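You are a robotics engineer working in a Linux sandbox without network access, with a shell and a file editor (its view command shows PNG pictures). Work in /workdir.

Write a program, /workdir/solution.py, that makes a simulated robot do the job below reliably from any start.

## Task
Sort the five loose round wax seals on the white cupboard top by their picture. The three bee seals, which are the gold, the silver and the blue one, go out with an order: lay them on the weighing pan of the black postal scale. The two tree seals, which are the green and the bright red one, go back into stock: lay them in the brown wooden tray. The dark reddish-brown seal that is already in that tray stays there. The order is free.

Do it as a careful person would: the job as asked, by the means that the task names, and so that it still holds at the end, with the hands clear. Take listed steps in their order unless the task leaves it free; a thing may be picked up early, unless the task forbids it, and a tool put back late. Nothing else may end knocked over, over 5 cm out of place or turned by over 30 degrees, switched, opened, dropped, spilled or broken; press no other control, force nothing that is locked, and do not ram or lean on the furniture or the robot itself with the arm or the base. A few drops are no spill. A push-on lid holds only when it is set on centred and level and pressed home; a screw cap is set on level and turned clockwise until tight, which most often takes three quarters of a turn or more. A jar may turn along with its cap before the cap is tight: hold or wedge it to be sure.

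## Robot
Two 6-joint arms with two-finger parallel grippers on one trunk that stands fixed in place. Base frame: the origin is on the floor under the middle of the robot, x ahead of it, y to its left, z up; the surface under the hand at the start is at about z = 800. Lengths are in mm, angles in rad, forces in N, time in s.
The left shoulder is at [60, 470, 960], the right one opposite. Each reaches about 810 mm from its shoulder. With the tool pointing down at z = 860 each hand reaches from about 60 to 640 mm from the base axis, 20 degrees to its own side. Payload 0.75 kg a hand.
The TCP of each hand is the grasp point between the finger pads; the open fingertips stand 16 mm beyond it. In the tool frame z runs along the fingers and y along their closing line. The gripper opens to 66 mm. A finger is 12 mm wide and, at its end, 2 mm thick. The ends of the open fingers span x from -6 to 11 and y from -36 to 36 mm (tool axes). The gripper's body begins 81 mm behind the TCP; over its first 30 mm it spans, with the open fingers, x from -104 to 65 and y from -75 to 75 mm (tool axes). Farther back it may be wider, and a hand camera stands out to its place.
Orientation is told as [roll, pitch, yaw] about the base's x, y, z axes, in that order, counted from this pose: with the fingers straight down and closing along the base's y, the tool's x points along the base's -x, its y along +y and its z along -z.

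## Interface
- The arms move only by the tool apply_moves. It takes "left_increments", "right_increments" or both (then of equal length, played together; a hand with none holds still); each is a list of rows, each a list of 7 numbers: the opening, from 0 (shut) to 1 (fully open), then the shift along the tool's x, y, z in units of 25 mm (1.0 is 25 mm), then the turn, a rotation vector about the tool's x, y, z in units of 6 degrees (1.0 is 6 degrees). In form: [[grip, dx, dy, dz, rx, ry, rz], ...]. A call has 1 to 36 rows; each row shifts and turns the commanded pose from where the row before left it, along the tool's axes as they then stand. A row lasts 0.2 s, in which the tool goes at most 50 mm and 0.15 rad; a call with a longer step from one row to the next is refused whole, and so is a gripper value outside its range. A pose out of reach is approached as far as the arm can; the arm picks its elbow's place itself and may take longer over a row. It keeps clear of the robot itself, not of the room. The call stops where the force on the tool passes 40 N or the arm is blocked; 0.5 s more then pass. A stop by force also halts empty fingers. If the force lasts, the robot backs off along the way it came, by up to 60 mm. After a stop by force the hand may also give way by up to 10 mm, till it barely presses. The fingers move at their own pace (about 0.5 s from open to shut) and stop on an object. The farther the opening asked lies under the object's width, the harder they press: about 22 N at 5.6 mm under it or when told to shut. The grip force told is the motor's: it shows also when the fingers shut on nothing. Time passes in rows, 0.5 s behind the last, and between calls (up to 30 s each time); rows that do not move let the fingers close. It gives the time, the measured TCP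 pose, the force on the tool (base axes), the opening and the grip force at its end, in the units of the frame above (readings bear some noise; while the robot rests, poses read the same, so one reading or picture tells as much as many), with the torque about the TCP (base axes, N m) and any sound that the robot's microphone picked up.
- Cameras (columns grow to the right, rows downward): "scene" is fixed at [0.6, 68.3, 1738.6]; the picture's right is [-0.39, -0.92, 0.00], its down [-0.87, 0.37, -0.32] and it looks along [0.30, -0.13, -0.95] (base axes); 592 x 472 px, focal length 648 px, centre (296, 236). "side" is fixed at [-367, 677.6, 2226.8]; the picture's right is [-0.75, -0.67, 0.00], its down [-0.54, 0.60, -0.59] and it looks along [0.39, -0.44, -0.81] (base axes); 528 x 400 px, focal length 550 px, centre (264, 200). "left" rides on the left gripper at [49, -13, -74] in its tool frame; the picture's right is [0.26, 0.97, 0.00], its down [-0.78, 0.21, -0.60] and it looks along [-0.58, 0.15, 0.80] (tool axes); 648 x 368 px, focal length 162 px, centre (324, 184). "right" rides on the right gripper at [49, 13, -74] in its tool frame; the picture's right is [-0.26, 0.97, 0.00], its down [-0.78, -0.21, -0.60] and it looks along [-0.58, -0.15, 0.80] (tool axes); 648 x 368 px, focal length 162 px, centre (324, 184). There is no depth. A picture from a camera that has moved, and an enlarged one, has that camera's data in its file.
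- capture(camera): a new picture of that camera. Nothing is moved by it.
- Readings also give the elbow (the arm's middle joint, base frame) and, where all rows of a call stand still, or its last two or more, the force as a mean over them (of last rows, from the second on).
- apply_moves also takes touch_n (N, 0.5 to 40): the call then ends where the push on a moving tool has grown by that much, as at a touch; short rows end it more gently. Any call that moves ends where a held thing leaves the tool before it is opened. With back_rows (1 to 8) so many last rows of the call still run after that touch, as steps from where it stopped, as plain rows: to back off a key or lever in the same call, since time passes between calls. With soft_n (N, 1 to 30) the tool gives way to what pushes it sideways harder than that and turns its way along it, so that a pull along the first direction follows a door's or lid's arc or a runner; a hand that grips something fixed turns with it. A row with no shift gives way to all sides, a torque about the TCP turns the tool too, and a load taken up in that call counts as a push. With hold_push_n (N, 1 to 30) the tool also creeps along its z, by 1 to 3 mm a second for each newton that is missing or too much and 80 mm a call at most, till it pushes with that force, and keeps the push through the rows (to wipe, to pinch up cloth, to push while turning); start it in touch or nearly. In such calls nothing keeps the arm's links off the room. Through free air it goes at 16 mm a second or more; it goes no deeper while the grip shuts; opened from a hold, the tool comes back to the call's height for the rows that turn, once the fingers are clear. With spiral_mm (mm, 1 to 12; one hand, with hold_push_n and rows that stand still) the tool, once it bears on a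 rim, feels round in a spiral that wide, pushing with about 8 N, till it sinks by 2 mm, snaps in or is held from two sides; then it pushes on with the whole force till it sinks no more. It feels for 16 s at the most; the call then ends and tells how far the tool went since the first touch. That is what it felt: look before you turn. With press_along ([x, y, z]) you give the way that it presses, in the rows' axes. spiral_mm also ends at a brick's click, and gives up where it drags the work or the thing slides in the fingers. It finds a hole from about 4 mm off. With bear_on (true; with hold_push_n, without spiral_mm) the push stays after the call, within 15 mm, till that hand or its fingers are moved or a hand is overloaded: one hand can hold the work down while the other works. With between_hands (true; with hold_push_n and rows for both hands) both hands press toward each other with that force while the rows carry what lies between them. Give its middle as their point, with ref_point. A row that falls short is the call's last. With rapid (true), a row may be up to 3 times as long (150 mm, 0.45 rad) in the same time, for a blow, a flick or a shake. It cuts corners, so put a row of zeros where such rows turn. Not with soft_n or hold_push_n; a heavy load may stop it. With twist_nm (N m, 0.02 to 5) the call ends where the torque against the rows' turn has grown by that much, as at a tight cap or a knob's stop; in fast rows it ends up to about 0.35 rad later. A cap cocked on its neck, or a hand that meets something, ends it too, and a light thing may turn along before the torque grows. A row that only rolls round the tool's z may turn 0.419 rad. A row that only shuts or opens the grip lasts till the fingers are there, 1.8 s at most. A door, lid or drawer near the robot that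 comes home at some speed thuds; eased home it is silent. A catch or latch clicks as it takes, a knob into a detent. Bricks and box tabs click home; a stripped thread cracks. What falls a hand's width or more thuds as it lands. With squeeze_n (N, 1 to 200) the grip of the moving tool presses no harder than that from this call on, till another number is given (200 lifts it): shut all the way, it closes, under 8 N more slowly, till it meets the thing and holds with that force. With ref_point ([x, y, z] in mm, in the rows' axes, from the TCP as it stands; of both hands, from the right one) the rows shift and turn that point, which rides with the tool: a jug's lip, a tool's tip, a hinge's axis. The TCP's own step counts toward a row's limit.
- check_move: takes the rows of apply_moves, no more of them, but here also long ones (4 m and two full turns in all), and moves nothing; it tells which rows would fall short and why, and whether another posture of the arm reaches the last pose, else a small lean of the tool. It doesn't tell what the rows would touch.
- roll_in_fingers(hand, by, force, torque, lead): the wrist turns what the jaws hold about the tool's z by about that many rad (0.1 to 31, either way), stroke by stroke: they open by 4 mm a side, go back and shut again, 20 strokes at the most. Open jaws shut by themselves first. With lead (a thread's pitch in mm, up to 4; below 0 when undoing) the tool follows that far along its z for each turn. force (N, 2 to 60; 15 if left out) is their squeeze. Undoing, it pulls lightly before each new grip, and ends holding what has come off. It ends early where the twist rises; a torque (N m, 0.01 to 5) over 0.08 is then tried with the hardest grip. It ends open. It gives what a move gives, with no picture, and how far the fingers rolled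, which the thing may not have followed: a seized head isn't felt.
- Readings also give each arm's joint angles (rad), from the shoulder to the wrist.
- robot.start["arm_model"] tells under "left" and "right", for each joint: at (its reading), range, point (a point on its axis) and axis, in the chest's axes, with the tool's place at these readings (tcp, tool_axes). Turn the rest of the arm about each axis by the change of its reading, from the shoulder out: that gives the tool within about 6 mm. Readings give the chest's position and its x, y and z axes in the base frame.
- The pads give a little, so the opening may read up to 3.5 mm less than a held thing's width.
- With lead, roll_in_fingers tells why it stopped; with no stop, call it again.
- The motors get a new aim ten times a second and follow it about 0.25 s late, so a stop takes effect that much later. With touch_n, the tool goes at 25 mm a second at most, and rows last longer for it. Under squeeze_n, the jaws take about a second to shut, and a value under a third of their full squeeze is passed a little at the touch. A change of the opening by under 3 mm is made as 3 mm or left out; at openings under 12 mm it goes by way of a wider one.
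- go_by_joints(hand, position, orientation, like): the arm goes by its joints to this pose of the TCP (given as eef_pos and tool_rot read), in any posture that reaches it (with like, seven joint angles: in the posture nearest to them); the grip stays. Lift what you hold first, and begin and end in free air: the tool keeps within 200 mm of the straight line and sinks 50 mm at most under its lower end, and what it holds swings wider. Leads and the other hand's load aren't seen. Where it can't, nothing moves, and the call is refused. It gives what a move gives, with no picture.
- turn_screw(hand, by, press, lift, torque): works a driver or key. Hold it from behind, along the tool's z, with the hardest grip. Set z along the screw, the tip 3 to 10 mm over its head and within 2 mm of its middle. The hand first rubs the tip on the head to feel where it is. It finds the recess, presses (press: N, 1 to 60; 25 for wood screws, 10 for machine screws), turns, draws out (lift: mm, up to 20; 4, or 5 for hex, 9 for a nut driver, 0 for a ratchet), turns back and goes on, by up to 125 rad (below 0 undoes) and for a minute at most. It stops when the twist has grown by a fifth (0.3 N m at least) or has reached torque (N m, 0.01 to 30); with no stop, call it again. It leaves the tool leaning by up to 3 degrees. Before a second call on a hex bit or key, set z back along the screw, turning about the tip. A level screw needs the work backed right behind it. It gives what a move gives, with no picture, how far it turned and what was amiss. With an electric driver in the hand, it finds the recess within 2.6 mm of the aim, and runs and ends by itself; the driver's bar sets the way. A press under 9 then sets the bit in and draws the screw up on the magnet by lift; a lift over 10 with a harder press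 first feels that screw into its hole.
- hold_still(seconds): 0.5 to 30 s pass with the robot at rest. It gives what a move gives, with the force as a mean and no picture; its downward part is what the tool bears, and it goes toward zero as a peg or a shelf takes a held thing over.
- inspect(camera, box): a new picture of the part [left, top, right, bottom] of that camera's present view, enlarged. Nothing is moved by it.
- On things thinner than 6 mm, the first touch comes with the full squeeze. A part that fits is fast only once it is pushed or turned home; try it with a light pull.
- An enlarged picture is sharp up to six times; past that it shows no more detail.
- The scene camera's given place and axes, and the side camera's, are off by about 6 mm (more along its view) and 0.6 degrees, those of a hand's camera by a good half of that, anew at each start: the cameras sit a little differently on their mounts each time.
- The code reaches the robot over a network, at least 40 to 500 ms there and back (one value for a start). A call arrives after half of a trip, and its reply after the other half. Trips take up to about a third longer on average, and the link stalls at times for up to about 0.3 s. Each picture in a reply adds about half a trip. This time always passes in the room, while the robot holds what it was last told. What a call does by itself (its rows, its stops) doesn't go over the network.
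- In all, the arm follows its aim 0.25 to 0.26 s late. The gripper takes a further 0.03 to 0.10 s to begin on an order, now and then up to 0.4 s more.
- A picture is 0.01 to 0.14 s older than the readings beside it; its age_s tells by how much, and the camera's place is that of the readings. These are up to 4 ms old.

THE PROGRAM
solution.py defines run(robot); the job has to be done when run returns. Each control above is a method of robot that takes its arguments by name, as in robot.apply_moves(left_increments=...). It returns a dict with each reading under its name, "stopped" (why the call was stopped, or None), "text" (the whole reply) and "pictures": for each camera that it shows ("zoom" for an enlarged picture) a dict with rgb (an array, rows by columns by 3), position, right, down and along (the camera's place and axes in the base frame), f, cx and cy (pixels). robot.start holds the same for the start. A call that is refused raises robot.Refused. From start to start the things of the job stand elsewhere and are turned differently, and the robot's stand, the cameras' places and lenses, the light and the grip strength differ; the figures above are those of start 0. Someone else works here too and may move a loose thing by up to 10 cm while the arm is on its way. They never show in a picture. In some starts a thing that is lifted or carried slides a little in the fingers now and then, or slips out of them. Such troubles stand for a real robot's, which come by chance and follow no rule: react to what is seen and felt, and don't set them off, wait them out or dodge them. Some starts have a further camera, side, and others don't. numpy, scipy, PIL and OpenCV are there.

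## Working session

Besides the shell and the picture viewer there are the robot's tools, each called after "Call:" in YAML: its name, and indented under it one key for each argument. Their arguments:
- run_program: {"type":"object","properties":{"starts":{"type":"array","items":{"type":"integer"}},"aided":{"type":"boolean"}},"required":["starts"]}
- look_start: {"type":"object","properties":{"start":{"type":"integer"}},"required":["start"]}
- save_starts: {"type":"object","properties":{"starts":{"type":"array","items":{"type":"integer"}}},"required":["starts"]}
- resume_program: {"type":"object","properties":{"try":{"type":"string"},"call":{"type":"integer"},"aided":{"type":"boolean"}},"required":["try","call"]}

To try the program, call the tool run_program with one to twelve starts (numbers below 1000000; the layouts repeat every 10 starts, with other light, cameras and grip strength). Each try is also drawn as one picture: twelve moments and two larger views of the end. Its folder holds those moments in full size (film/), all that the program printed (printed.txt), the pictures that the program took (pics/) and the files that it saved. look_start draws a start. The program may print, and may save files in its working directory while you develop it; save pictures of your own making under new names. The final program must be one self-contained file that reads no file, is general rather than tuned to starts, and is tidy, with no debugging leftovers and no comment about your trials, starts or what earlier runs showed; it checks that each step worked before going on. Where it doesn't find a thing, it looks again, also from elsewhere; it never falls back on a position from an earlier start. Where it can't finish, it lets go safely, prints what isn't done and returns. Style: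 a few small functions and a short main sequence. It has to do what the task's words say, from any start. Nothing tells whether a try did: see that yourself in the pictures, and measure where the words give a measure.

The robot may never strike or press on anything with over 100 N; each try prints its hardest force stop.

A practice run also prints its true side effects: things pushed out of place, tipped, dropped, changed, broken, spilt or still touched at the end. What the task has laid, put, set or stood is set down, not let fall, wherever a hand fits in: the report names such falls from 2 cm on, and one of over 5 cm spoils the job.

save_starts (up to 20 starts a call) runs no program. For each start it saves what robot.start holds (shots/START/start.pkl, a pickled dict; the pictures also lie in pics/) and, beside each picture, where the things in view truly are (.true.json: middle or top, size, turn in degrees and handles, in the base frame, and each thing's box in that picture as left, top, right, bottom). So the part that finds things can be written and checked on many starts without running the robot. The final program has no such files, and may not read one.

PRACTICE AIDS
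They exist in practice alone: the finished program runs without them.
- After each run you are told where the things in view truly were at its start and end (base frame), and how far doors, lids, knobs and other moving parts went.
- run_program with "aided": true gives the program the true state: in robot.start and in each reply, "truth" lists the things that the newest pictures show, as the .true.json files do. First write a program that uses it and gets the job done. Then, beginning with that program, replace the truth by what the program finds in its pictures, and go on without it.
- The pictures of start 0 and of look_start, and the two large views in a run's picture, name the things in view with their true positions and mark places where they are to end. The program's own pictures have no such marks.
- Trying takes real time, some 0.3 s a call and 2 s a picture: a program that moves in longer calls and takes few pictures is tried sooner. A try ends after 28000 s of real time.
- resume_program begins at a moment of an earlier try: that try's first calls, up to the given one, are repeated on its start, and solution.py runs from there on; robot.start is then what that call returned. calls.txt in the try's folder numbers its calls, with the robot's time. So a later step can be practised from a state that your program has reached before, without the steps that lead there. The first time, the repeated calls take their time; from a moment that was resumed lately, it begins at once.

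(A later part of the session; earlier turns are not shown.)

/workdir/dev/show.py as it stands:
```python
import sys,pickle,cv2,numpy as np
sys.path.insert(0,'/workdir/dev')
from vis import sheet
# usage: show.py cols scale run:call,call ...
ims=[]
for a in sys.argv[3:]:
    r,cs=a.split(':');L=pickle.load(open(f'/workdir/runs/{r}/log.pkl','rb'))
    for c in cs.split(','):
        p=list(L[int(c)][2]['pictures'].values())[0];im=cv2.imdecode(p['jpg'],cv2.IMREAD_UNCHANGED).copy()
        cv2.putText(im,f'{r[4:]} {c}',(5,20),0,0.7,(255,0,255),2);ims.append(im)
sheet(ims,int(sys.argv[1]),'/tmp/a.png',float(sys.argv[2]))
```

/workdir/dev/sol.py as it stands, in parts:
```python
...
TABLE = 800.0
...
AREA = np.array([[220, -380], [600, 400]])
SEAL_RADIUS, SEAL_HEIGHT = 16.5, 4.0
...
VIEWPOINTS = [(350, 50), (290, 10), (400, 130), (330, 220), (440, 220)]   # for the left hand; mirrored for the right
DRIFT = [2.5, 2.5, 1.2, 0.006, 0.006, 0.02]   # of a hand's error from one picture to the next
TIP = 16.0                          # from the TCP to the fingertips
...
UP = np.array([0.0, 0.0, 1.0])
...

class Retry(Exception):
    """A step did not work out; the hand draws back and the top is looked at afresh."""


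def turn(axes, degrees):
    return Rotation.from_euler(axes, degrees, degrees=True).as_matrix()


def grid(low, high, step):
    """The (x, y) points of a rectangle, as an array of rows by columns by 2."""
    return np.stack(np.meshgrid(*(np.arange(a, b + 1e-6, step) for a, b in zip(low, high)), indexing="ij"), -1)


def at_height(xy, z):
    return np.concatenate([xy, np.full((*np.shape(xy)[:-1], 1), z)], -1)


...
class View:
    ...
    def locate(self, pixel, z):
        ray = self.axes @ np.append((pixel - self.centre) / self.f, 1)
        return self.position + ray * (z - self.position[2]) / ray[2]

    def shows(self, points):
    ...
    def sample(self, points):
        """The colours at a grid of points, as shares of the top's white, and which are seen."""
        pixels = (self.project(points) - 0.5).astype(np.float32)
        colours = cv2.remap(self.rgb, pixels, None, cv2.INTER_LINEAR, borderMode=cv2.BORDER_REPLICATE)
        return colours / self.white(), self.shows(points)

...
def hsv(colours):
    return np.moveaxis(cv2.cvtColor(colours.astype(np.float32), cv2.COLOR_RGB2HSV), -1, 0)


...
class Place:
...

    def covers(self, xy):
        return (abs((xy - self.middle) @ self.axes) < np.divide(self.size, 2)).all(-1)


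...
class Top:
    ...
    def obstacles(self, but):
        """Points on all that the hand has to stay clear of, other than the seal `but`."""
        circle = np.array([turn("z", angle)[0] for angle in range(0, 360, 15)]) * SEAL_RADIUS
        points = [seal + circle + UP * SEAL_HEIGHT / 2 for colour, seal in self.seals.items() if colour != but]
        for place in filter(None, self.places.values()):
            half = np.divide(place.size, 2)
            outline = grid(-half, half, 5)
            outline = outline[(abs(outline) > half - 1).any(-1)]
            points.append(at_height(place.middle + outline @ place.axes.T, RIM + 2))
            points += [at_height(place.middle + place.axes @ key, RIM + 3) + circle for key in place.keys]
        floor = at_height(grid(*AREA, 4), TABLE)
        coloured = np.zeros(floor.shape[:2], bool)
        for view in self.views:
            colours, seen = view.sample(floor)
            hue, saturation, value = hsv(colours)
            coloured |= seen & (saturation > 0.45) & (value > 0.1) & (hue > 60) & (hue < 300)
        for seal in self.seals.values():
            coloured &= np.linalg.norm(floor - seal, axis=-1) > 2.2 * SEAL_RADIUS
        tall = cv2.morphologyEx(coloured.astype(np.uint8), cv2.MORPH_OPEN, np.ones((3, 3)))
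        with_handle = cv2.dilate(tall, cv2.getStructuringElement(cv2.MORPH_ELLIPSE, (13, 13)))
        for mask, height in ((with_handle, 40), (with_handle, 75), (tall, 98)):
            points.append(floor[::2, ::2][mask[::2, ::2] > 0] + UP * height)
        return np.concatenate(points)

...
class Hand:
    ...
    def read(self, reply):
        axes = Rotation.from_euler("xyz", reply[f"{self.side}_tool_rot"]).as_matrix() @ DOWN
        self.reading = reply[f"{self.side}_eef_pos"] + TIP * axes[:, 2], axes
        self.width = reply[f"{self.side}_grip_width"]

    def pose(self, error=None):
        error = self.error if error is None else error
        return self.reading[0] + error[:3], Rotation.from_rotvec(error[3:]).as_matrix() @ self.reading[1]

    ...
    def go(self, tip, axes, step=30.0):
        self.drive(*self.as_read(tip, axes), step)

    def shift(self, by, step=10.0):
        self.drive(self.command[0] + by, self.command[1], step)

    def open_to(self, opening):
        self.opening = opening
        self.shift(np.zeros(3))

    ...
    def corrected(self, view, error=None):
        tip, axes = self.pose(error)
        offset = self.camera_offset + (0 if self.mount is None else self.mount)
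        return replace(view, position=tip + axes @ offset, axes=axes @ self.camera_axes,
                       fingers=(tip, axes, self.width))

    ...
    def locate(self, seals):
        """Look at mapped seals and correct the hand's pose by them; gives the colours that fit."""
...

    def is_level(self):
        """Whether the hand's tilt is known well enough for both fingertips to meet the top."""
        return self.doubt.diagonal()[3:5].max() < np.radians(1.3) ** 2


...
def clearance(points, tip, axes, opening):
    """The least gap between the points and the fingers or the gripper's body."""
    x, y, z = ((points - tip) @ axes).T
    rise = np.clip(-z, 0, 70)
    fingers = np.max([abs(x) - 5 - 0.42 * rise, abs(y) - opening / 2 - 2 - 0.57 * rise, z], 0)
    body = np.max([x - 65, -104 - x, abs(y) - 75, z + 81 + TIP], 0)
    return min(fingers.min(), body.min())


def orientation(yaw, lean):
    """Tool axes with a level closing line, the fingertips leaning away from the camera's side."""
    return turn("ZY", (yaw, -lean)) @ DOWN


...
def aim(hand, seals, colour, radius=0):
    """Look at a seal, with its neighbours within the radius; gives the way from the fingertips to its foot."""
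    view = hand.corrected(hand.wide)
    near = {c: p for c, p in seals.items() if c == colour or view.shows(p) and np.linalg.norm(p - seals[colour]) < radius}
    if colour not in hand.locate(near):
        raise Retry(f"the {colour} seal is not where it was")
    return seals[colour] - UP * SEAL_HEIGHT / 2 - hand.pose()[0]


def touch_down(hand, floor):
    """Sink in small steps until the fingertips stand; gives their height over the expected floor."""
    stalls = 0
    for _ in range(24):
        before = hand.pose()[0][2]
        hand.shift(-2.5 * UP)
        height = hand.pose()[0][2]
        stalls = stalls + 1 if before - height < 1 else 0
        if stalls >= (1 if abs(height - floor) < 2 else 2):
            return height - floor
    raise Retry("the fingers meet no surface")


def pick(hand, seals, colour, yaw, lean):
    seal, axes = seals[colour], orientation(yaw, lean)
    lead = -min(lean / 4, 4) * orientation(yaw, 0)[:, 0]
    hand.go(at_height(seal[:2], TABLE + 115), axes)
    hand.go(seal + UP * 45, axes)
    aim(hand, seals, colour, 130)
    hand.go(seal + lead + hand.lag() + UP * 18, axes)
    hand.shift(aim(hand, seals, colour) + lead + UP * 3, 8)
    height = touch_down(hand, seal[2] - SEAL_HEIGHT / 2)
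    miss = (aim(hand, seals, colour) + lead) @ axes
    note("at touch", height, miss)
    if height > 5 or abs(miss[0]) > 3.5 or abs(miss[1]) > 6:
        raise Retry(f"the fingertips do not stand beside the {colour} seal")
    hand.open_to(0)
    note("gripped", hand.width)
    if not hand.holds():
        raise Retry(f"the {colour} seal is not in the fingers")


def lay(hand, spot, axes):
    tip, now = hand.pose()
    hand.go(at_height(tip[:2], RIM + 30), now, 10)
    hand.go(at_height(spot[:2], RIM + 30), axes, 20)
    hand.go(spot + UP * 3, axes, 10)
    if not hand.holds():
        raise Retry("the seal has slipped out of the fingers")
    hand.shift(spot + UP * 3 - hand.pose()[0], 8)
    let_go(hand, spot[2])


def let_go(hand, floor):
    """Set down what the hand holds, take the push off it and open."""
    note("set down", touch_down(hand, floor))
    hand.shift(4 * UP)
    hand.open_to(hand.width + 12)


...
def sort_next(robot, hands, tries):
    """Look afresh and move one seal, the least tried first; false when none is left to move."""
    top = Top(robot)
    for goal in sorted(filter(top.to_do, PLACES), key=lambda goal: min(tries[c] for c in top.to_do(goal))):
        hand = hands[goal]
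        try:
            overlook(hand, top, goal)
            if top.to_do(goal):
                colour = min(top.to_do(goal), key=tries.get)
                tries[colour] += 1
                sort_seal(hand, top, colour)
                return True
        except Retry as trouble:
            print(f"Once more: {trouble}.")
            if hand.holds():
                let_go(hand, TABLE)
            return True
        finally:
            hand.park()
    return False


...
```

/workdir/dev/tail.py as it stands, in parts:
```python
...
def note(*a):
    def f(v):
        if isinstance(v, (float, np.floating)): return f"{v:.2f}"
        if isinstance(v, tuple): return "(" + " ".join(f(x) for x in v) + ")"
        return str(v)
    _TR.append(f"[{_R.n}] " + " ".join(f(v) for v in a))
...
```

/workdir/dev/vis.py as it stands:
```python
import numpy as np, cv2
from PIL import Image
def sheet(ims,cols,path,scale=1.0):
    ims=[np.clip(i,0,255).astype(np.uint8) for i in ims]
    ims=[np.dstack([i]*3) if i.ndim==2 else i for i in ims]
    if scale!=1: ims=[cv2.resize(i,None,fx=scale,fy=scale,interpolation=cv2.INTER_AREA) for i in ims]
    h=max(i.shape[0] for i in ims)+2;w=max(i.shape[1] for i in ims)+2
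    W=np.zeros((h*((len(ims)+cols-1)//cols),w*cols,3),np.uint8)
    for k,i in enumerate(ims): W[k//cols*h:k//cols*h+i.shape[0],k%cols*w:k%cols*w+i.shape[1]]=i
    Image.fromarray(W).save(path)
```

```bash
cd /workdir && python dev/rep.py 'locate' 007_start2 007_start7 | cut -c1-150 | grep -e right -e '^4[0-9] ' -e '^5[01] '; awk -F'[][]' '$2>=98 && $2<=108' runs/007_start7/trace.txt | grep drive | cut -c1-170; awk -F'[][]' '$2>=121 && $2<=141' runs/007_start7/trace.txt | grep drive | cut -c1-170; python dev/show.py 3 0.8 007_start2:45,47,51,141,113,168 007_start7:100,102,106,128,161,95
```

```text
41 locate left ['blue', 'gold', 'red', 'green', 'brown'] 5 2.62 [-7.  -1.9 -1.3] [ 1.3 -1.  -2.3] sd [1.8 1.1 0.8 0.3 0.6 0.2]
45 locate left ['blue', 'silver'] 2 0.77 [-9.8 -0.5 -1.5] [ 1.3 -1.2 -2.9] sd [0.9 0.8 1.1 0.4 0.5 0.5]
47 locate left ['silver'] 1 0.08 [-10.8  -0.8  -1.7] [ 1.3 -1.3 -2.9] sd [1.  0.7 1.6 0.6 0.6 1.2]
51 locate left [] 0 0.00 [-10.8  -0.8  -1.7] [ 1.3 -1.3 -2.9] sd [2.7 2.6 2.  0.6 0.7 1.7]
87 locate right ['red', 'silver', 'green', 'gold', 'brown'] 5 4.53 [-23.5  -2.5   7.2] [ 3.8  4.7 -2.8] sd [4.5 1.5 0.9 0.3 1.3 0.2]
89 locate right ['green', 'red', 'silver'] 3 3.82 [-18.   -6.1   6. ] [ 3.8  6.8 -2.6] sd [3.2 1.7 1.3 0.5 0.9 0.3]
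93 locate right ['green'] 1 0.51 [-18.1  -9.    5.7] [ 3.9  6.7 -2.6] sd [1.1 0.9 1.7 0.6 0.8 1.2]
95 locate right [] 0 0.00 [-18.1  -9.    5.7] [ 3.9  6.7 -2.6] sd [2.7 2.7 2.  0.6 0.8 1.6]
103 locate right ['red', 'silver', 'gold', 'green', 'brown'] 5 2.65 [-16.5  -4.1   6. ] [ 4.2  6.6 -2.5] sd [1.7 1.3 0.8 0.3 0.5 0.1]
107 locate right ['red'] 1 4.89 [-18.1 -12.3   4.9] [ 4.5  6.4 -2.4] sd [0.9 0.9 1.4 0.4 0.5 1.1]
109 locate right ['red'] 1 0.07 [-19.  -12.5   4.7] [ 4.5  6.4 -2.5] sd [0.9 0.9 1.8 0.6 0.6 1.6]
113 locate right ['red'] 1 0.08 [-20.  -12.4   4.6] [ 4.5  6.4 -2.5] sd [1.1 1.  2.1 0.7 0.7 2. ]
158 locate right ['gold', 'green', 'silver', 'brown'] 4 4.35 [-16.6  -8.1   4.5] [ 5.   6.4 -2.1] sd [1.5 1.4 0.9 0.3 0.4 0.2]
162 locate right ['green'] 1 0.99 [-16.6 -12.    3.9] [ 5.1  6.4 -2.1] sd [1.  0.8 1.4 0.4 0.5 1.1]
164 locate right ['green'] 1 0.03 [-17.2 -12.1   3.8] [ 5.1  6.4 -2.1] sd [1.1 0.9 1.8 0.5 0.6 1.6]
168 locate right ['green'] 1 0.01 [-17.4 -12.4   3.7] [ 5.1  6.4 -2.1] sd [1.4 1.1 2.1 0.6 0.7 2. ]
42 locate left ['blue', 'green', 'silver'] 3 1.75 [0.6 5.9 0.3] [-0.2  1.3  1.5] sd [0.8 0.8 0.9 0.4 0.6 0.4]
44 locate left ['silver'] 1 0.05 [0.4 6.7 0.2] [-0.2  1.3  1.4] sd [0.8 0.8 1.5 0.5 0.6 1.2]
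48 locate left ['silver'] 1 0.01 [0.5 7.  0.2] [-0.2  1.3  1.4] sd [1.  0.9 1.9 0.6 0.7 1.7]
92 locate right ['gold', 'red', 'green', 'brown'] 4 1.28 [ 6.3 13.9 -5. ] [-0.3 -2.5  0.7] sd [8.2 1.7 2.3 0.4 2.6 0.2]
94 locate right ['green', 'red'] 2 1.23 [-1.8 16.  -6.6] [-0.1 -4.7  0.6] sd [4.5 2.  2.1 0.5 1.3 0.6]
96 locate right ['green', 'blue', 'brown'] 3 4.94 [ 2.3 12.2 -6.9] [-1.  -4.2  1.1] sd [3.1 1.1 1.5 0.3 1.1 0.2]
100 locate right ['red', 'green'] 2 1.79 [ 2.5 10.1 -5.3] [-1.2 -3.6  1.8] sd [1.2 0.8 1.3 0.4 0.9 0.6]
102 locate right ['green'] 1 0.10 [ 1.7 10.9 -5.3] [-1.2 -3.7  1.8] sd [0.9 0.9 1.7 0.5 0.9 1.3]
106 locate right ['green'] 1 0.02 [ 1.2 11.  -5.4] [-1.2 -3.7  1.8] sd [1.  1.  2.  0.6 0.9 1.7]
115 locate right ['red', 'green', 'gold', 'brown'] 4 2.52 [ 1.9 13.5 -6.4] [-0.2 -3.8  0.7] sd [1.9 1.2 0.9 0.3 0.6 0.2]
119 locate right ['red'] 1 0.33 [-0.5 13.1 -6.8] [-0.1 -4.   0.7] sd [1.  0.8 1.4 0.4 0.6 1.2]
121 locate right ['red'] 1 0.02 [-1.  13.1 -6.8] [-0.1 -4.1  0.6] sd [1.  0.7 1.8 0.6 0.7 1.6]
128 locate right ['red'] 1 0.09 [-1.9 13.3 -7. ] [-0.1 -4.1  0.6] sd [1.3 0.7 2.1 0.7 0.8 2. ]
148 locate right ['green', 'gold', 'brown'] 3 0.97 [-0.6 13.7 -6.8] [-0.1 -4.7  0.6] sd [1.8 1.6 1.  0.3 0.6 0.2]
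152 locate right ['green'] 1 1.78 [ 2.1  8.9 -7.2] [ 0.1 -4.6  0.8] sd [0.9 0.9 1.5 0.5 0.6 1.2]
154 locate right ['green'] 1 0.12 [ 1.7 10.1 -7.1] [ 0.1 -4.6  0.8] sd [0.9 0.9 1.9 0.6 0.7 1.6]
161 locate right ['green'] 1 0.05 [ 1.4 10.9 -7.1] [ 0.1 -4.6  0.8] sd [1.1 1.  2.2 0.7 0.8 2. ]
[98] drive right 132.30 cmd [392.6 -61.  921.9] read [394.  -63.6 925.7] true [396.3 -51.4 918.8] tilt [-0.4 -0.2] F [-15.4, -17.8, -2.9] w 50.00 None
[99] drive right 133.90 cmd [392.6 -61.  853.9] read [395.6 -60.4 862.9] true [397.9 -48.1 856. ] tilt [-0.8 -0.3] F [2.6, 1.6, 6.6] w 50.00 None
[101] drive right 135.40 cmd [389.2 -58.9 816. ] read [393.  -59.9 822.2] true [395.5 -49.8 816.9] tilt [-0.6 -0.1] F [-4.9, -5.8, 2.8] w 50.00 None
[103] drive right 136.90 cmd [389.7 -58.3 801.5] read [393.2 -59.3 809.2] true [394.9 -48.4 803.9] tilt [-0.4 -0. ] F [-2.9, -4.3, 5.5] w 50.00 None
[104] drive right 138.00 cmd [389.7 -58.3 799. ] read [392.9 -59.3 806.2] true [394.6 -48.4 800.9] tilt [-0.3 -0. ] F [-6.3, -7.5, 4.7] w 50.00 None
[105] drive right 139.20 cmd [389.7 -58.3 796.5] read [393.6 -58.1 805.7] true [395.3 -47.2 800.4] tilt [-0.6 -0.2] F [0.2, -0.7, 4.9] w 50.00 None
[107] drive right 140.70 cmd [389.7 -58.3 796.5] read [393.  -56.9 807. ] true [394.2 -45.9 801.7] tilt [-0.8 -0.1] F [-1.1, -2.7, 7.5] w 0.00 None
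[108] drive right 143.30 cmd [389.7 -58.3 950. ] read [389.5 -59.7 931.4] true [390.7 -48.7 926. ] tilt [1.9 0.3] F [1.4, 0.1, -7.5] w 0.00 None
[122] drive right 160.30 cmd [316.8 -48.  804.3] read [317.6 -46.6 811. ] true [316.6 -33.5 804.2] tilt [-0.8  0.6] F [0.7, 2.0, 5.2] w 49.60 None
[123] drive right 161.50 cmd [316.8 -48.  801.8] read [317.6 -47.6 807.6] true [316.6 -34.5 800.8] tilt [-0.6  0.3] F [-2.2, -3.4, 4.8] w 49.60 None
[124] drive right 162.70 cmd [316.8 -48.  799.3] read [317.5 -48.2 805.9] true [316.5 -35.1 799.1] tilt [-0.4  0.3] F [-4.6, -6.7, 3.3] w 49.60 None
[125] drive right 163.80 cmd [316.8 -48.  796.8] read [318.  -47.1 804.2] true [317.  -34.  797.4] tilt [-0.6  0.3] F [-1.2, -0.8, 4.7] w 49.60 None
[126] drive right 165.00 cmd [316.8 -48.  794.3] read [318.1 -47.  803.9] true [317.1 -33.9 797.1] tilt [-0.6  0.4] F [0.1, 1.4, 10.3] w 49.80 None
[127] drive right 166.20 cmd [316.8 -48.  791.8] read [318.1 -46.8 803.9] true [317.1 -33.7 797.1] tilt [-0.6  0.4] F [-5.7, -7.9, 14.0] w 50.20 None
[129] drive right 167.70 cmd [316.8 -48.  791.8] read [320.8 -48.  803.6] true [318.8 -34.7 796.6] tilt [-0.8  0.5] F [0.9, -0.8, 13.4] w 30.40 None
[130] drive right 170.10 cmd [320.8 -48.  855. ] read [317.7 -51.7 838.6] true [315.8 -38.4 831.5] tilt [ 0.6 -1.1] F [0.8, 1.7, -8.6] w 30.40 None
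[131] drive right 173.50 cmd [ 432.2 -244.9  855. ] read [ 427.4 -245.4  845.2] true [ 425.5 -232.1  838.1] tilt [0.8 1.3] F [12.2, 8.1, -4.8] w 30.40 None
[132] drive right 175.40 cmd [ 432.2 -244.9  813. ] read [ 432.4 -243.   819.1] true [ 430.4 -229.7  812.1] tilt [-1.  0.] F [2.0, 1.6, 4.8] w 30.40 None
[133] drive right 176.60 cmd [ 432.  -246.7  806.9] read [ 432.4 -243.7  812.7] true [ 430.5 -230.4  805.7] tilt [-1.  -0.1] F [1.5, 2.1, 6.0] w 30.40 None
[134] drive right 177.80 cmd [ 432.  -246.7  804.4] read [ 432.2 -244.   810. ] true [ 430.2 -230.7  803. ] tilt [-0.9  0. ] F [-1.1, 0.5, 5.2] w 30.40 None
[135] drive right 179.00 cmd [ 432.  -246.7  801.9] read [ 432.8 -244.   808.7] true [ 430.8 -230.7  801.7] tilt [-1.  0.] F [1.0, 1.9, 6.0] w 30.40 None
[136] drive right 180.10 cmd [ 432.  -246.7  799.4] read [ 432.9 -244.   805.8] true [ 430.9 -230.7  798.8] tilt [-1.  0.] F [-0.5, 0.7, 6.3] w 30.40 None
[137] drive right 181.30 cmd [ 432.  -246.7  796.9] read [ 433.5 -243.5  805.4] true [ 431.6 -230.2  798.4] tilt [-1.1 -0.1] F [0.0, 0.8, 10.3] w 30.40 None
[138] drive right 182.50 cmd [ 432.  -246.7  794.4] read [ 434.  -243.3  805.2] true [ 432.  -230.   798.2] tilt [-1.3 -0.2] F [-4.6, -2.2, 13.3] w 30.40 None
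[139] drive right 183.70 cmd [ 432.  -246.7  798.4] read [ 434.  -243.3  805.2] true [ 432.  -230.   798.2] tilt [-1.3 -0.2] F [-3.1, -2.5, 6.2] w 30.40 None
[140] drive right 185.10 cmd [ 432.  -246.7  798.4] read [ 434.6 -244.1  805. ] true [ 432.7 -230.8  798. ] tilt [-1.3 -0.3] F [-0.3, -1.3, 5.4] w 42.20 None
[141] drive right 187.60 cmd [ 432.  -246.7  950. ] read [ 429.9 -247.1  935.3] true [ 427.9 -233.8  928.3] tilt [1.2 1.4] F [0.8, 0.0, -9.5] w 42.40 NoneTraceback (most recent call last):
  File "/workdir/dev/show.py", line 9, in <module>
    p=list(L[int(c)][2]['pictures'].values())[0];im=cv2.imdecode(p['jpg'],cv2.IMREAD_UNCHANGED).copy()
      ~~~~~~~~~~~~~~~~~~~~~~~~~~~~~~~~~~~~~~~^^^
IndexError: list index out of range
```

View /tmp/a.png

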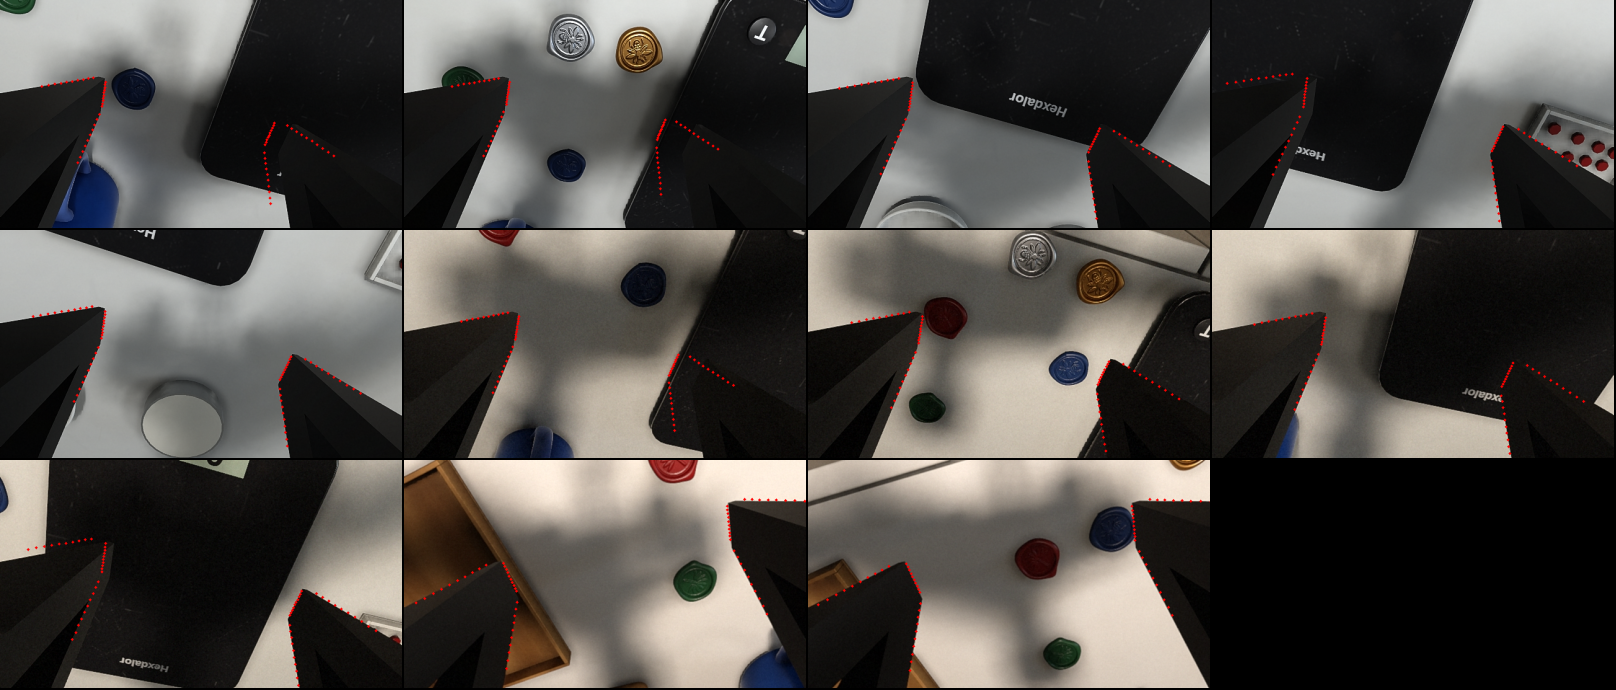

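```bash
cd /workdir && python dev/show.py 3 0.8 007_start2:45,47,51,141,113,168 007_start7:92,94,96,128,161,106
```

```text
(no output)
```

View /tmp/a.png

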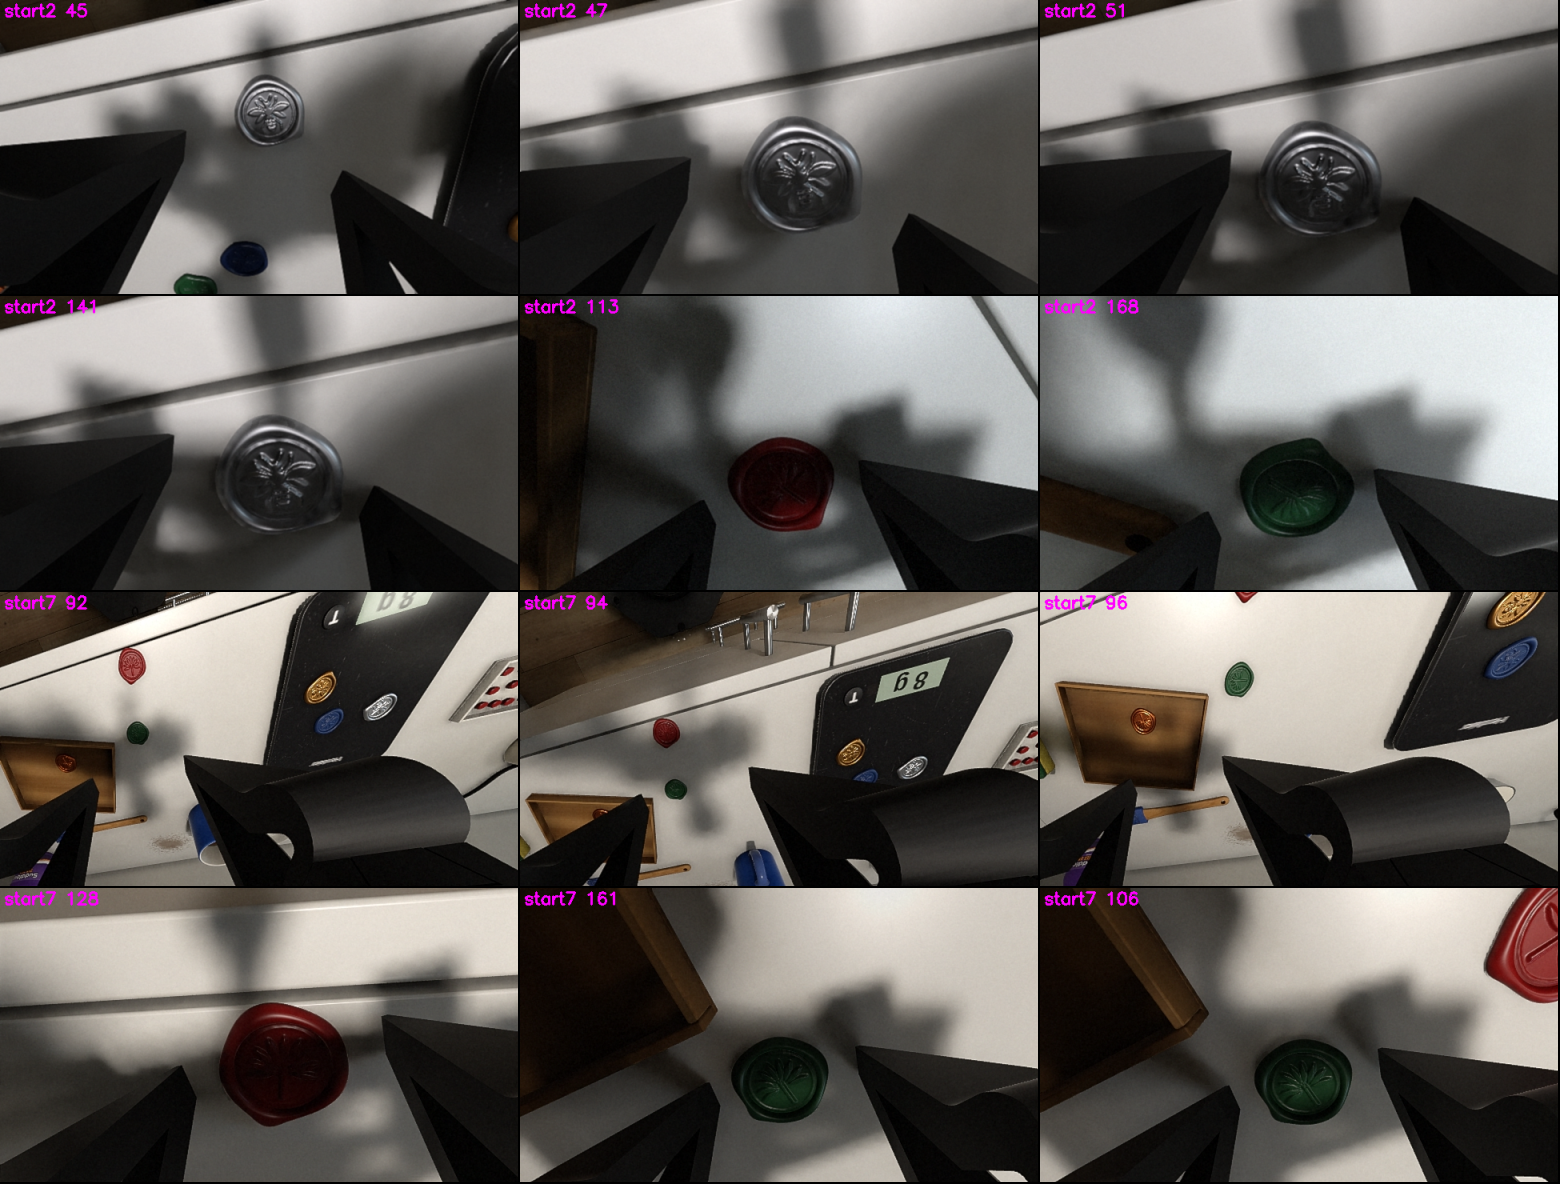

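```bash
cd /workdir && cat > dev/ed.py <<'E'
s=open('/workdir/dev/sol.py').read()
def rep(a,b):
    global s
    assert s.count(a)==1,(s.count(a),a)
    s=s.replace(a,b)
def between(a,b,new):
    global s
    i=s.index(a);j=s.index(b,i) if b else len(s)
    s=s[:i]+new+s[j:]
def save():
    open('/workdir/dev/sol.py','w').write(s)
    open('/workdir/solution.py','w').write(s+open('/workdir/dev/tail.py').read())
E
python - <<'E'
import sys; sys.path.insert(0,'dev')
from ed import *
rep('''        self.width = reply[f"{self.side}_grip_width"]
''','''        self.width, self.push = reply[f"{self.side}_grip_width"], reply[f"{self.side}_ft_force"][2]
''')
between('def touch_down','def pick','''def touch_down(hand):
    """Sink in small steps until the fingertips stand on something; gives the height there."""
    heights, pushes = [hand.pose()[0][2]], [hand.push]
    for _ in range(24):
        hand.shift(-2.5 * UP)
        heights.append(hand.pose()[0][2])
        stalled = -np.diff(heights) < 1
        if stalled[-1] and hand.push > np.median(pushes) + 4 or stalled[-3:].sum() == 3:
            return heights[-1]
        pushes.append(hand.push)
    raise Retry("the fingers meet no surface")


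''')
between('    height = touch_down(hand, seal[2]','    hand.open_to(0)','''    height = touch_down(hand) - (seal[2] - SEAL_HEIGHT / 2)
    hand.locate({colour: seal})
    miss = (seal + lead - UP * SEAL_HEIGHT / 2 - hand.pose()[0]) @ axes
    note("at touch", height, miss)
    if abs(height) > 10 or abs(miss[0]) > 3.5 or abs(miss[1]) > 6:
        raise Retry(f"the fingertips do not stand beside the {colour} seal")
    hand.error[2] -= height
''')
rep('''    let_go(hand, spot[2])
''','''    let_go(hand)
''')
rep('def let_go(hand, floor):','def let_go(hand):')
rep('touch_down(hand, floor))','touch_down(hand))')
rep('let_go(hand, TABLE)','let_go(hand)')
rep('DRIFT = [2.5, 2.5, 1.2,','DRIFT = [4.0, 4.0, 1.5,')
rep('''    hand.go(at_height(seal[:2], TABLE + 115), axes)
''','''    hand.go(at_height(seal[:2], TABLE + 150), axes)
    hand.go(at_height(seal[:2], TABLE + 110), axes)
    hand.locate(hand.in_view(seals, seal, 300))
''')
rep('''    view = hand.corrected(hand.wide)
    near = {c: p for c, p in seals.items() if c == colour or view.shows(p) and np.linalg.norm(p - seals[colour]) < radius}
    if colour not in hand.locate(near):''','''    if colour not in hand.locate(hand.in_view(seals, seals[colour], radius)):''')
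rep('''    def is_level(self):''','''    def in_view(self, seals, middle, radius):
        """The seal at the middle, and those within the radius that the camera can see."""
        view = self.corrected(self.wide)
        return {c: p for c, p in seals.items() if np.linalg.norm(p - middle) <= radius * view.shows(p)}

    def is_level(self):''')
rep('''    body = np.max([x - 65, -104 - x, abs(y) - 75, z + 81 + TIP], 0)
    return min(fingers.min(), body.min())''','''    body = np.max([x - 65, -104 - x, abs(y) - 75, z + 81 + TIP], 0)
    camera = np.max([abs(x - 55) - 25, abs(y) - 35, z + 72], 0)
    return min(fingers.min(), body.min(), camera.min())''')
between('        floor = at_height(grid(*AREA, 4), TABLE)','        return np.concatenate(points)','''        floor = at_height(grid(*AREA, 3), TABLE)
        unknown = np.all([np.linalg.norm(floor - seal, axis=-1) > 1.5 * SEAL_RADIUS for seal in self.seals.values()]
                         + [~place.covers(floor[..., :2], 12) for place in self.places.values() if place], 0)
        coloured, vivid = np.zeros((2, *unknown.shape), np.uint8)
        for view in self.views:
            colours, seen = view.sample(floor)
            hue, saturation, value = hsv(colours)
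            coloured |= unknown & seen & (saturation > 0.35) & (value > 0.15)
            vivid |= unknown & seen & (saturation > 0.45) & (value > 0.1) & (hue > 60) & (hue < 300)
        low, tall = (cv2.morphologyEx(mask, cv2.MORPH_OPEN, np.ones((3, 3))) for mask in (coloured, vivid))
        with_handle = cv2.dilate(tall, cv2.getStructuringElement(cv2.MORPH_ELLIPSE, (17, 17)))
        for mask, height in ((low, 12), (with_handle, 40), (with_handle, 75), (tall, 98)):
            points.append(floor[::2, ::2][mask[::2, ::2] > 0] + UP * height)
''')
rep('''    def covers(self, xy):
        return (abs((xy - self.middle) @ self.axes) < np.divide(self.size, 2)).all(-1)''','''    def covers(self, xy, border=0):
        return (abs((xy - self.middle) @ self.axes) < np.divide(self.size, 2) + border).all(-1)''')
save()
# experiment: deliberate roll offsets
t=open('solution.py').read()
t=t.replace('''    seal, axes = seals[colour], orientation(yaw, lean)
''','''    roll = ROLLS.pop(0) if ROLLS else 0
    note("ROLL", roll)
    seal, axes = seals[colour], orientation(yaw, lean) @ turn("x", roll)
''').replace('class Retry(','ROLLS = [2.5, -2.5, 4, -4, 3, -3, 5, -5]\nclass Retry(')
open('solution.py','w').write(t)
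E
python -c "import solution"
```

```text
(no output)
```

Call:
run_program:
  starts: [3,5,8]
  aided: true

```text
start 3: the program ran to its end; ended at 350 s after 268 calls; force stops 0; side effects: wax seal green tipped; wax seal green on the floor; wax seal green was dropped, not set down; picture: runs/008_start3/film.png
truly, at the start (base frame, mm): bee wax seal middle [301.0, 71.0, 802.0], turned 70.0 degrees; postal scale pan top [378.0, 220.0, 818.0], turned -90.0 degrees; bee wax seal middle [286.0, 19.0, 802.0], turned 108.0 degrees; bee wax seal middle [360.0, 35.0, 802.0], turned -66.0 degrees; tree wax seal middle [270.0, -154.0, 802.0], turned 8.0 degrees; wax seal tray top [393.0, -205.0, 803.0], turned -91.0 degrees; tree wax seal middle [328.0, -18.0, 802.0], turned 21.0 degrees; postal scale tare button middle [274.0, 165.0, 819.0], slid to -0.0 (shut 0.0, open 2.0); wax seal tray middle [393.0, -205.0, 809.0], turned -91.0 degrees; postal scale middle [360.0, 220.0, 809.0], turned -90.0 degrees; tree wax seal middle [421.0, -214.0, 805.0], turned 109.0 degrees; mug middle [515.0, 45.0, 847.0], turned 180.0 degrees; paste brush middle [510.0, -180.0, 806.0], turned -90.0 degrees; sponge middle [340.0, -350.0, 816.0]; wax pellet middle [379.0, 401.0, 805.0], turned -39.0 degrees; wax pellet middle [401.0, 404.0, 805.0], turned 29.0 degrees
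truly, at the end (base frame, mm): bee wax seal middle [403.0, 98.0, 802.0], turned 88.0 degrees; postal scale pan top [378.0, 220.0, 818.0], turned -90.0 degrees; bee wax seal middle [381.0, 264.0, 820.0], turned 109.0 degrees; bee wax seal middle [382.0, 178.0, 820.0], turned -67.0 degrees; tree wax seal middle [367.0, -176.0, 805.0], turned -19.0 degrees; wax seal tray top [393.0, -207.0, 803.0], turned -90.0 degrees; tree wax seal middle [261.0, -470.0, 2.0], turned 2.0 degrees; bee seal die middle [300.0, 510.0, 844.0], turned -90.0 degrees; sponge middle [340.0, -350.0, 816.0]; wax pellet middle [381.0, 423.0, 805.0], turned -56.0 degrees; wax pellet middle [379.0, 401.0, 805.0], turned -39.0 degrees; wax pellet middle [397.0, 439.0, 805.0], turned -5.0 degrees; wax pellet middle [399.0, 424.0, 805.0], turned 12.0 degrees; wax pellet tray middle [400.0, 430.0, 806.0], turned -90.0 degrees; wax pellet middle [401.0, 404.0, 805.0], turned 29.0 degrees; wax pellet middle [422.0, 436.0, 805.0], turned 63.0 degrees
truly, parts that move: postal scale tare button slides from 0 (shut) to 2 (open) mm: -0 at the start, -0 to -0 on the way, -0 at the end; right supply cupboard door turns from 0 (shut) to 108 (open) degrees: 0 at the start, 0 to 0 on the way, 0 at the end; spray bottle trigger turns from 0 (shut) to 20 (open) degrees: -0 at the start, -0 to -0 on the way, -0 at the end
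Once more: the gold seal is not where it was.
Once more: the green seal is not in the fingers.
Once more: the gold seal is not in the fingers.
Once more: the green seal is not in the fingers.
Once more: the left arm was stopped: stopped in row 3 (left hand): the held thing left the tool; the commanded pose is now the measured one.
Once more: the right hand does not find all it needs.
Once more: the right hand does not find all it needs.
Once more: the right hand does not find all it needs.
Once more: the right hand does not find all it needs.
Not done

start 5: the program ran to its end; ended at 454 s after 299 calls; force stops 0; side effects: none; picture: runs/008_start5/film.png
truly, at the start (base frame, mm): bee wax seal middle [346.0, 47.0, 802.0], turned -43.0 degrees; postal scale pan top [428.0, 220.0, 818.0], turned -90.0 degrees; bee wax seal middle [376.0, -4.0, 802.0], turned -31.0 degrees; bee wax seal middle [414.0, 44.0, 802.0], turned 8.0 degrees; tree wax seal middle [318.0, -72.0, 802.0], turned -145.0 degrees; wax seal tray top [408.0, -225.0, 803.0], turned 0.0 degrees; tree wax seal middle [436.0, -54.0, 802.0], turned -83.0 degrees; postal scale tare button middle [324.0, 165.0, 819.0], slid to -0.0 (shut 0.0, open 2.0); postal scale middle [410.0, 220.0, 809.0], turned -90.0 degrees; wax pellet middle [451.0, 404.0, 805.0], turned 29.0 degrees; mug middle [565.0, 45.0, 847.0], turned 180.0 degrees; wax pellet middle [431.0, 423.0, 805.0], turned -56.0 degrees; wax pellet middle [449.0, 424.0, 805.0], turned 12.0 degrees; tree wax seal middle [416.0, -196.0, 805.0], turned -160.0 degrees; wax pellet tray middle [450.0, 430.0, 806.0], turned -90.0 degrees; wax pellet middle [433.0, 442.0, 805.0], turned -73.0 degrees
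truly, at the end (base frame, mm): bee wax seal middle [387.0, 177.0, 820.0], turned -37.0 degrees; postal scale pan top [427.0, 220.0, 818.0], turned -90.0 degrees; bee wax seal middle [429.0, 217.0, 820.0], turned -33.0 degrees; bee wax seal middle [388.0, 260.0, 820.0], turned 11.0 degrees; tree wax seal middle [370.0, -219.0, 805.0], turned -152.0 degrees; wax seal tray top [407.0, -227.0, 803.0], turned 0.0 degrees; tree wax seal middle [434.0, -239.0, 805.0], turned -135.0 degrees; bee seal die middle [350.0, 510.0, 844.0], turned -90.0 degrees; sponge middle [390.0, -350.0, 816.0]; wax pellet middle [433.0, 442.0, 805.0], turned -73.0 degrees; wax pellet middle [434.0, 457.0, 805.0], turned -90.0 degrees; wax pellet middle [429.0, 401.0, 805.0], turned -39.0 degrees; wax pellet tray middle [450.0, 430.0, 806.0], turned -90.0 degrees; stone tile middle [360.0, 620.0, 804.0], turned -90.0 degrees; wax warmer switch middle [489.0, 560.0, 822.0], turned to 8.0 degrees (shut 8.0, open -8.0); postal scale middle [409.0, 220.0, 809.0], turned -90.0 degrees
truly, parts that move: postal scale tare button slides from 0 (shut) to 2 (open) mm: -0 at the start, -0 to -0 on the way, -0 at the end; spray bottle trigger turns from 0 (shut) to 20 (open) degrees: -0 at the start, -0 to -0 on the way, -0 at the end; right supply cupboard door turns from 0 (shut) to 108 (open) degrees: 0 at the start, 0 to 0 on the way, 0 at the end; wax warmer switch turns from 8 (shut) to -8 (open) degrees: 8 at the start, 8 to 8 on the way, 8 at the end
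Once more: the gold seal is not where it was.
Once more: the silver seal is not in the fingers.
Once more: the right arm was stopped: stopped in row 3 (right hand): the held thing left the tool; the commanded pose is now the measured one.
Once more: the gold seal is not in the fingers.
Once more: the silver seal is not where it was.
Once more: the right arm was stopped: stopped in row 2 (right hand): the held thing left the tool; the commanded pose is now the measured one.
Once more: the fingertips do not stand beside the green seal.
Not done

start 8: the program ran to its end; ended at 285 s after 191 calls; force stops 0; side effects: none; picture: runs/008_start8/film.png
truly, at the start (base frame, mm): bee wax seal middle [315.0, 128.0, 802.0], turned 98.0 degrees; postal scale pan top [378.0, 270.0, 818.0], turned -90.0 degrees; bee wax seal middle [315.0, 63.0, 802.0], turned 8.0 degrees; bee wax seal middle [366.0, 93.0, 802.0], turned 156.0 degrees; tree wax seal middle [271.0, -22.0, 802.0], turned -86.0 degrees; wax seal tray top [363.0, -173.0, 803.0], turned 6.0 degrees; tree wax seal middle [342.0, -5.0, 802.0], turned -165.0 degrees; postal scale tare button middle [274.0, 215.0, 819.0], slid to -0.0 (shut 0.0, open 2.0); postal scale middle [360.0, 270.0, 809.0], turned -90.0 degrees; tree wax seal middle [368.0, -144.0, 805.0], turned -154.0 degrees; wax seal tray middle [363.0, -173.0, 809.0], turned 6.0 degrees; mug middle [515.0, 95.0, 847.0], turned 180.0 degrees; paste brush middle [510.0, -130.0, 806.0], turned -90.0 degrees; sponge middle [340.0, -300.0, 816.0]; spray bottle trigger middle [580.0, -269.0, 980.0], turned to -0.0 degrees (shut 0.0, open 20.0); wax pellet middle [379.0, 451.0, 805.0], turned -39.0 degrees
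truly, at the end (base frame, mm): bee wax seal middle [378.0, 227.0, 820.0], turned 100.0 degrees; postal scale pan top [378.0, 270.0, 818.0], turned -90.0 degrees; bee wax seal middle [379.0, 279.0, 820.0], turned -7.0 degrees; bee wax seal middle [336.0, 309.0, 820.0], turned 162.0 degrees; tree wax seal middle [411.0, -173.0, 805.0], turned -115.0 degrees; wax seal tray top [363.0, -175.0, 803.0], turned 6.0 degrees; tree wax seal middle [310.0, -165.0, 805.0], turned 143.0 degrees; bee seal die middle [300.0, 560.0, 844.0], turned -90.0 degrees; wax pellet middle [381.0, 473.0, 805.0], turned -56.0 degrees; wax pellet middle [383.0, 492.0, 805.0], turned -73.0 degrees; wax pellet middle [401.0, 454.0, 805.0], turned 29.0 degrees; wax pellet tray middle [400.0, 480.0, 806.0], turned -90.0 degrees; wax pellet middle [419.0, 456.0, 805.0], turned 97.0 degrees; wax pellet middle [421.0, 472.0, 805.0], turned 80.0 degrees; wax pellet middle [422.0, 486.0, 805.0], turned 63.0 degrees; sponge middle [340.0, -300.0, 816.0]
truly, parts that move: postal scale tare button slides from 0 (shut) to 2 (open) mm: -0 at the start, -0 to -0 on the way, -0 at the end; spray bottle trigger turns from 0 (shut) to 20 (open) degrees: -0 at the start, -0 to -0 on the way, -0 at the end; right supply cupboard door turns from 0 (shut) to 108 (open) degrees: 0 at the start, 0 to 0 on the way, 0 at the end; wax warmer switch turns from 8 (shut) to -8 (open) degrees: 8 at the start, 8 to 8 on the way, 8 at the end; left supply cupboard door turns from 0 (shut) to 108 (open) degrees: 0 at the start, 0 to 0 on the way, 0 at the end
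Once more: the left arm was stopped: stopped in row 3 (left hand): the held thing left the tool; the commanded pose is now the measured one.
All five seals are sorted.
```

```bash
cd /workdir; python dev/rep.py 'TRUE|PRINT|=====|at touch|gripped|set down|ROLL' 008_start3 008_start5 008_start8 | cut -d' ' -f2- | tr '\n' '|' | sed -e 's/|===== /\n/g' -e 's/|=======/\n#/g' | cut -c1-260
```

```text
008_start3
gold|ROLL 2.50|PRINT Once more: the gold seal is not where it was.|   TRUE bee wax seal [384.  95. 802.] tilt 0
silver|ROLL -2.50|at touch 2.38 [1.7 0.6 2.5]|gripped 30.60|set down 817.40|   TRUE bee wax seal [381. 264. 820.] tilt 0
blue|ROLL 4|at touch 3.45 [-1.4  1.8  2.9]|gripped 30.60|set down 816.77|   TRUE bee wax seal [382. 178. 820.] tilt 0
green|ROLL -4|at touch 0.80 [1.  1.7 1.3]|gripped 0.00|PRINT Once more: the green seal is not in the fingers.|   TRUE tree wax seal [320. -16. 802.] tilt 0
red|ROLL 3|at touch 2.22 [-0.4 -1.   2.5]|gripped 31.40|set down 802.46|   TRUE tree wax seal [ 367. -176.  805.] tilt 0
gold|ROLL -3|at touch 2.45 [ 0.1 -1.9  2.1]|gripped 0.00|PRINT Once more: the gold seal is not in the fingers.|   TRUE bee wax seal [393.  98. 802.] tilt 0
green|ROLL 5|at touch 0.36 [ 2.  -0.6  0.8]|gripped 17.10|PRINT Once more: the green seal is not in the fingers.|   TRUE tree wax seal [ 277. -455. 1015.] tilt 95
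gold|ROLL -5|at touch 1.93 [-0.7 -0.2  2. ]|PRINT Once more: the left arm was stopped: stopped in row 3 (left hand): the held thing left the tool; the commanded pose is now the measured one.|   TRUE bee wax seal [403.  98. 802.] tilt 0|   TRUE tree wax seal [ 
gold|ROLL 2.50|PRINT Once more: the gold seal is not where it was.|   TRUE bee wax seal [398. 112. 802.] tilt 0
silver|ROLL -2.50|at touch 3.57 [1.7 2.9 3.7]|gripped 0.00|PRINT Once more: the silver seal is not in the fingers.|   TRUE bee wax seal [382.  -3. 802.] tilt 0
blue|ROLL 4|at touch 1.07 [-1.2  1.4  0.9]|gripped 30.40|set down 818.44|   TRUE bee wax seal [389. 260. 820.] tilt 0
green|ROLL -4|at touch 1.04 [-0.2 -0.1  1.4]|gripped 29.30|PRINT Once more: the right arm was stopped: stopped in row 3 (right hand): the held thing left the tool; the commanded pose is now the measured one.|   TRUE tree wax seal [430. -47. 802.] tilt 0
red|ROLL 3|at touch -1.00 [-1.6 -0.5 -0.6]|gripped 31.50|set down 801.73|   TRUE tree wax seal [ 370. -218.  805.] tilt 0
gold|ROLL -3|at touch 2.23 [-1.8  1.2  2. ]|gripped 0.00|PRINT Once more: the gold seal is not in the fingers.|   TRUE bee wax seal [409. 112. 802.] tilt 0
silver|ROLL 5|PRINT Once more: the silver seal is not where it was.
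green|ROLL -5|at touch 2.78 [ 0.  -0.   3.2]|PRINT Once more: the right arm was stopped: stopped in row 2 (right hand): the held thing left the tool; the commanded pose is now the measured one.|   TRUE tree wax seal [424. -42. 802.] tilt 0
gold|ROLL 0|at touch 3.13 [1.2 0.9 2.7]|gripped 30.40|set down 817.58|   TRUE bee wax seal [387. 177. 820.] tilt 0
silver|ROLL 0|at touch 1.87 [0.  0.1 1.5]|gripped 30.20|set down 817.79|   TRUE bee wax seal [429. 217. 820.] tilt 0
green|ROLL 0|at touch -0.03 [ 5.8 -1.4  0.6]|PRINT Once more: the fingertips do not stand beside the green seal.
green|ROLL 0|at touch 0.29 [ 0.  -0.6  0.9]|gripped 31.90|set down 801.61|PRINT Not done|008_start8
gold|ROLL 2.50|at touch 2.44 [0.1 1.7 2.3]|gripped 31.40|set down 818.59|   TRUE bee wax seal [378. 227. 820.] tilt 0
silver|ROLL -2.50|at touch 4.65 [1.6 0.9 4.5]|gripped 30.50|PRINT Once more: the left arm was stopped: stopped in row 3 (left hand): the held thing left the tool; the commanded pose is now the measured one.|   TRUE bee wax seal [309.  66. 802.] tilt 0
blue|ROLL 4|at touch 3.28 [-0.6  0.8  2.8]|gripped 30.70|set down 818.12|   TRUE bee wax seal [336. 309. 820.] tilt 0
green|ROLL -4|at touch 3.00 [-1.  -2.3  3.3]|gripped 30.20|set down 802.60|   TRUE tree wax seal [ 310. -164.  805.] tilt 0
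red|ROLL 3|at touch 1.45 [-1.4  0.3  1.8]|gripped 30.20|set down 802.37|   TRUE tree wax seal [ 411. -173.  805.] tilt 0
silver|ROLL -3|at touch 4.49 [0.7 0.5 4.3]|gripped 30.20|set down 817.96|   TRUE bee wax seal [379. 279. 820.] tilt 0|PRINT All five seals are sorted.|
```

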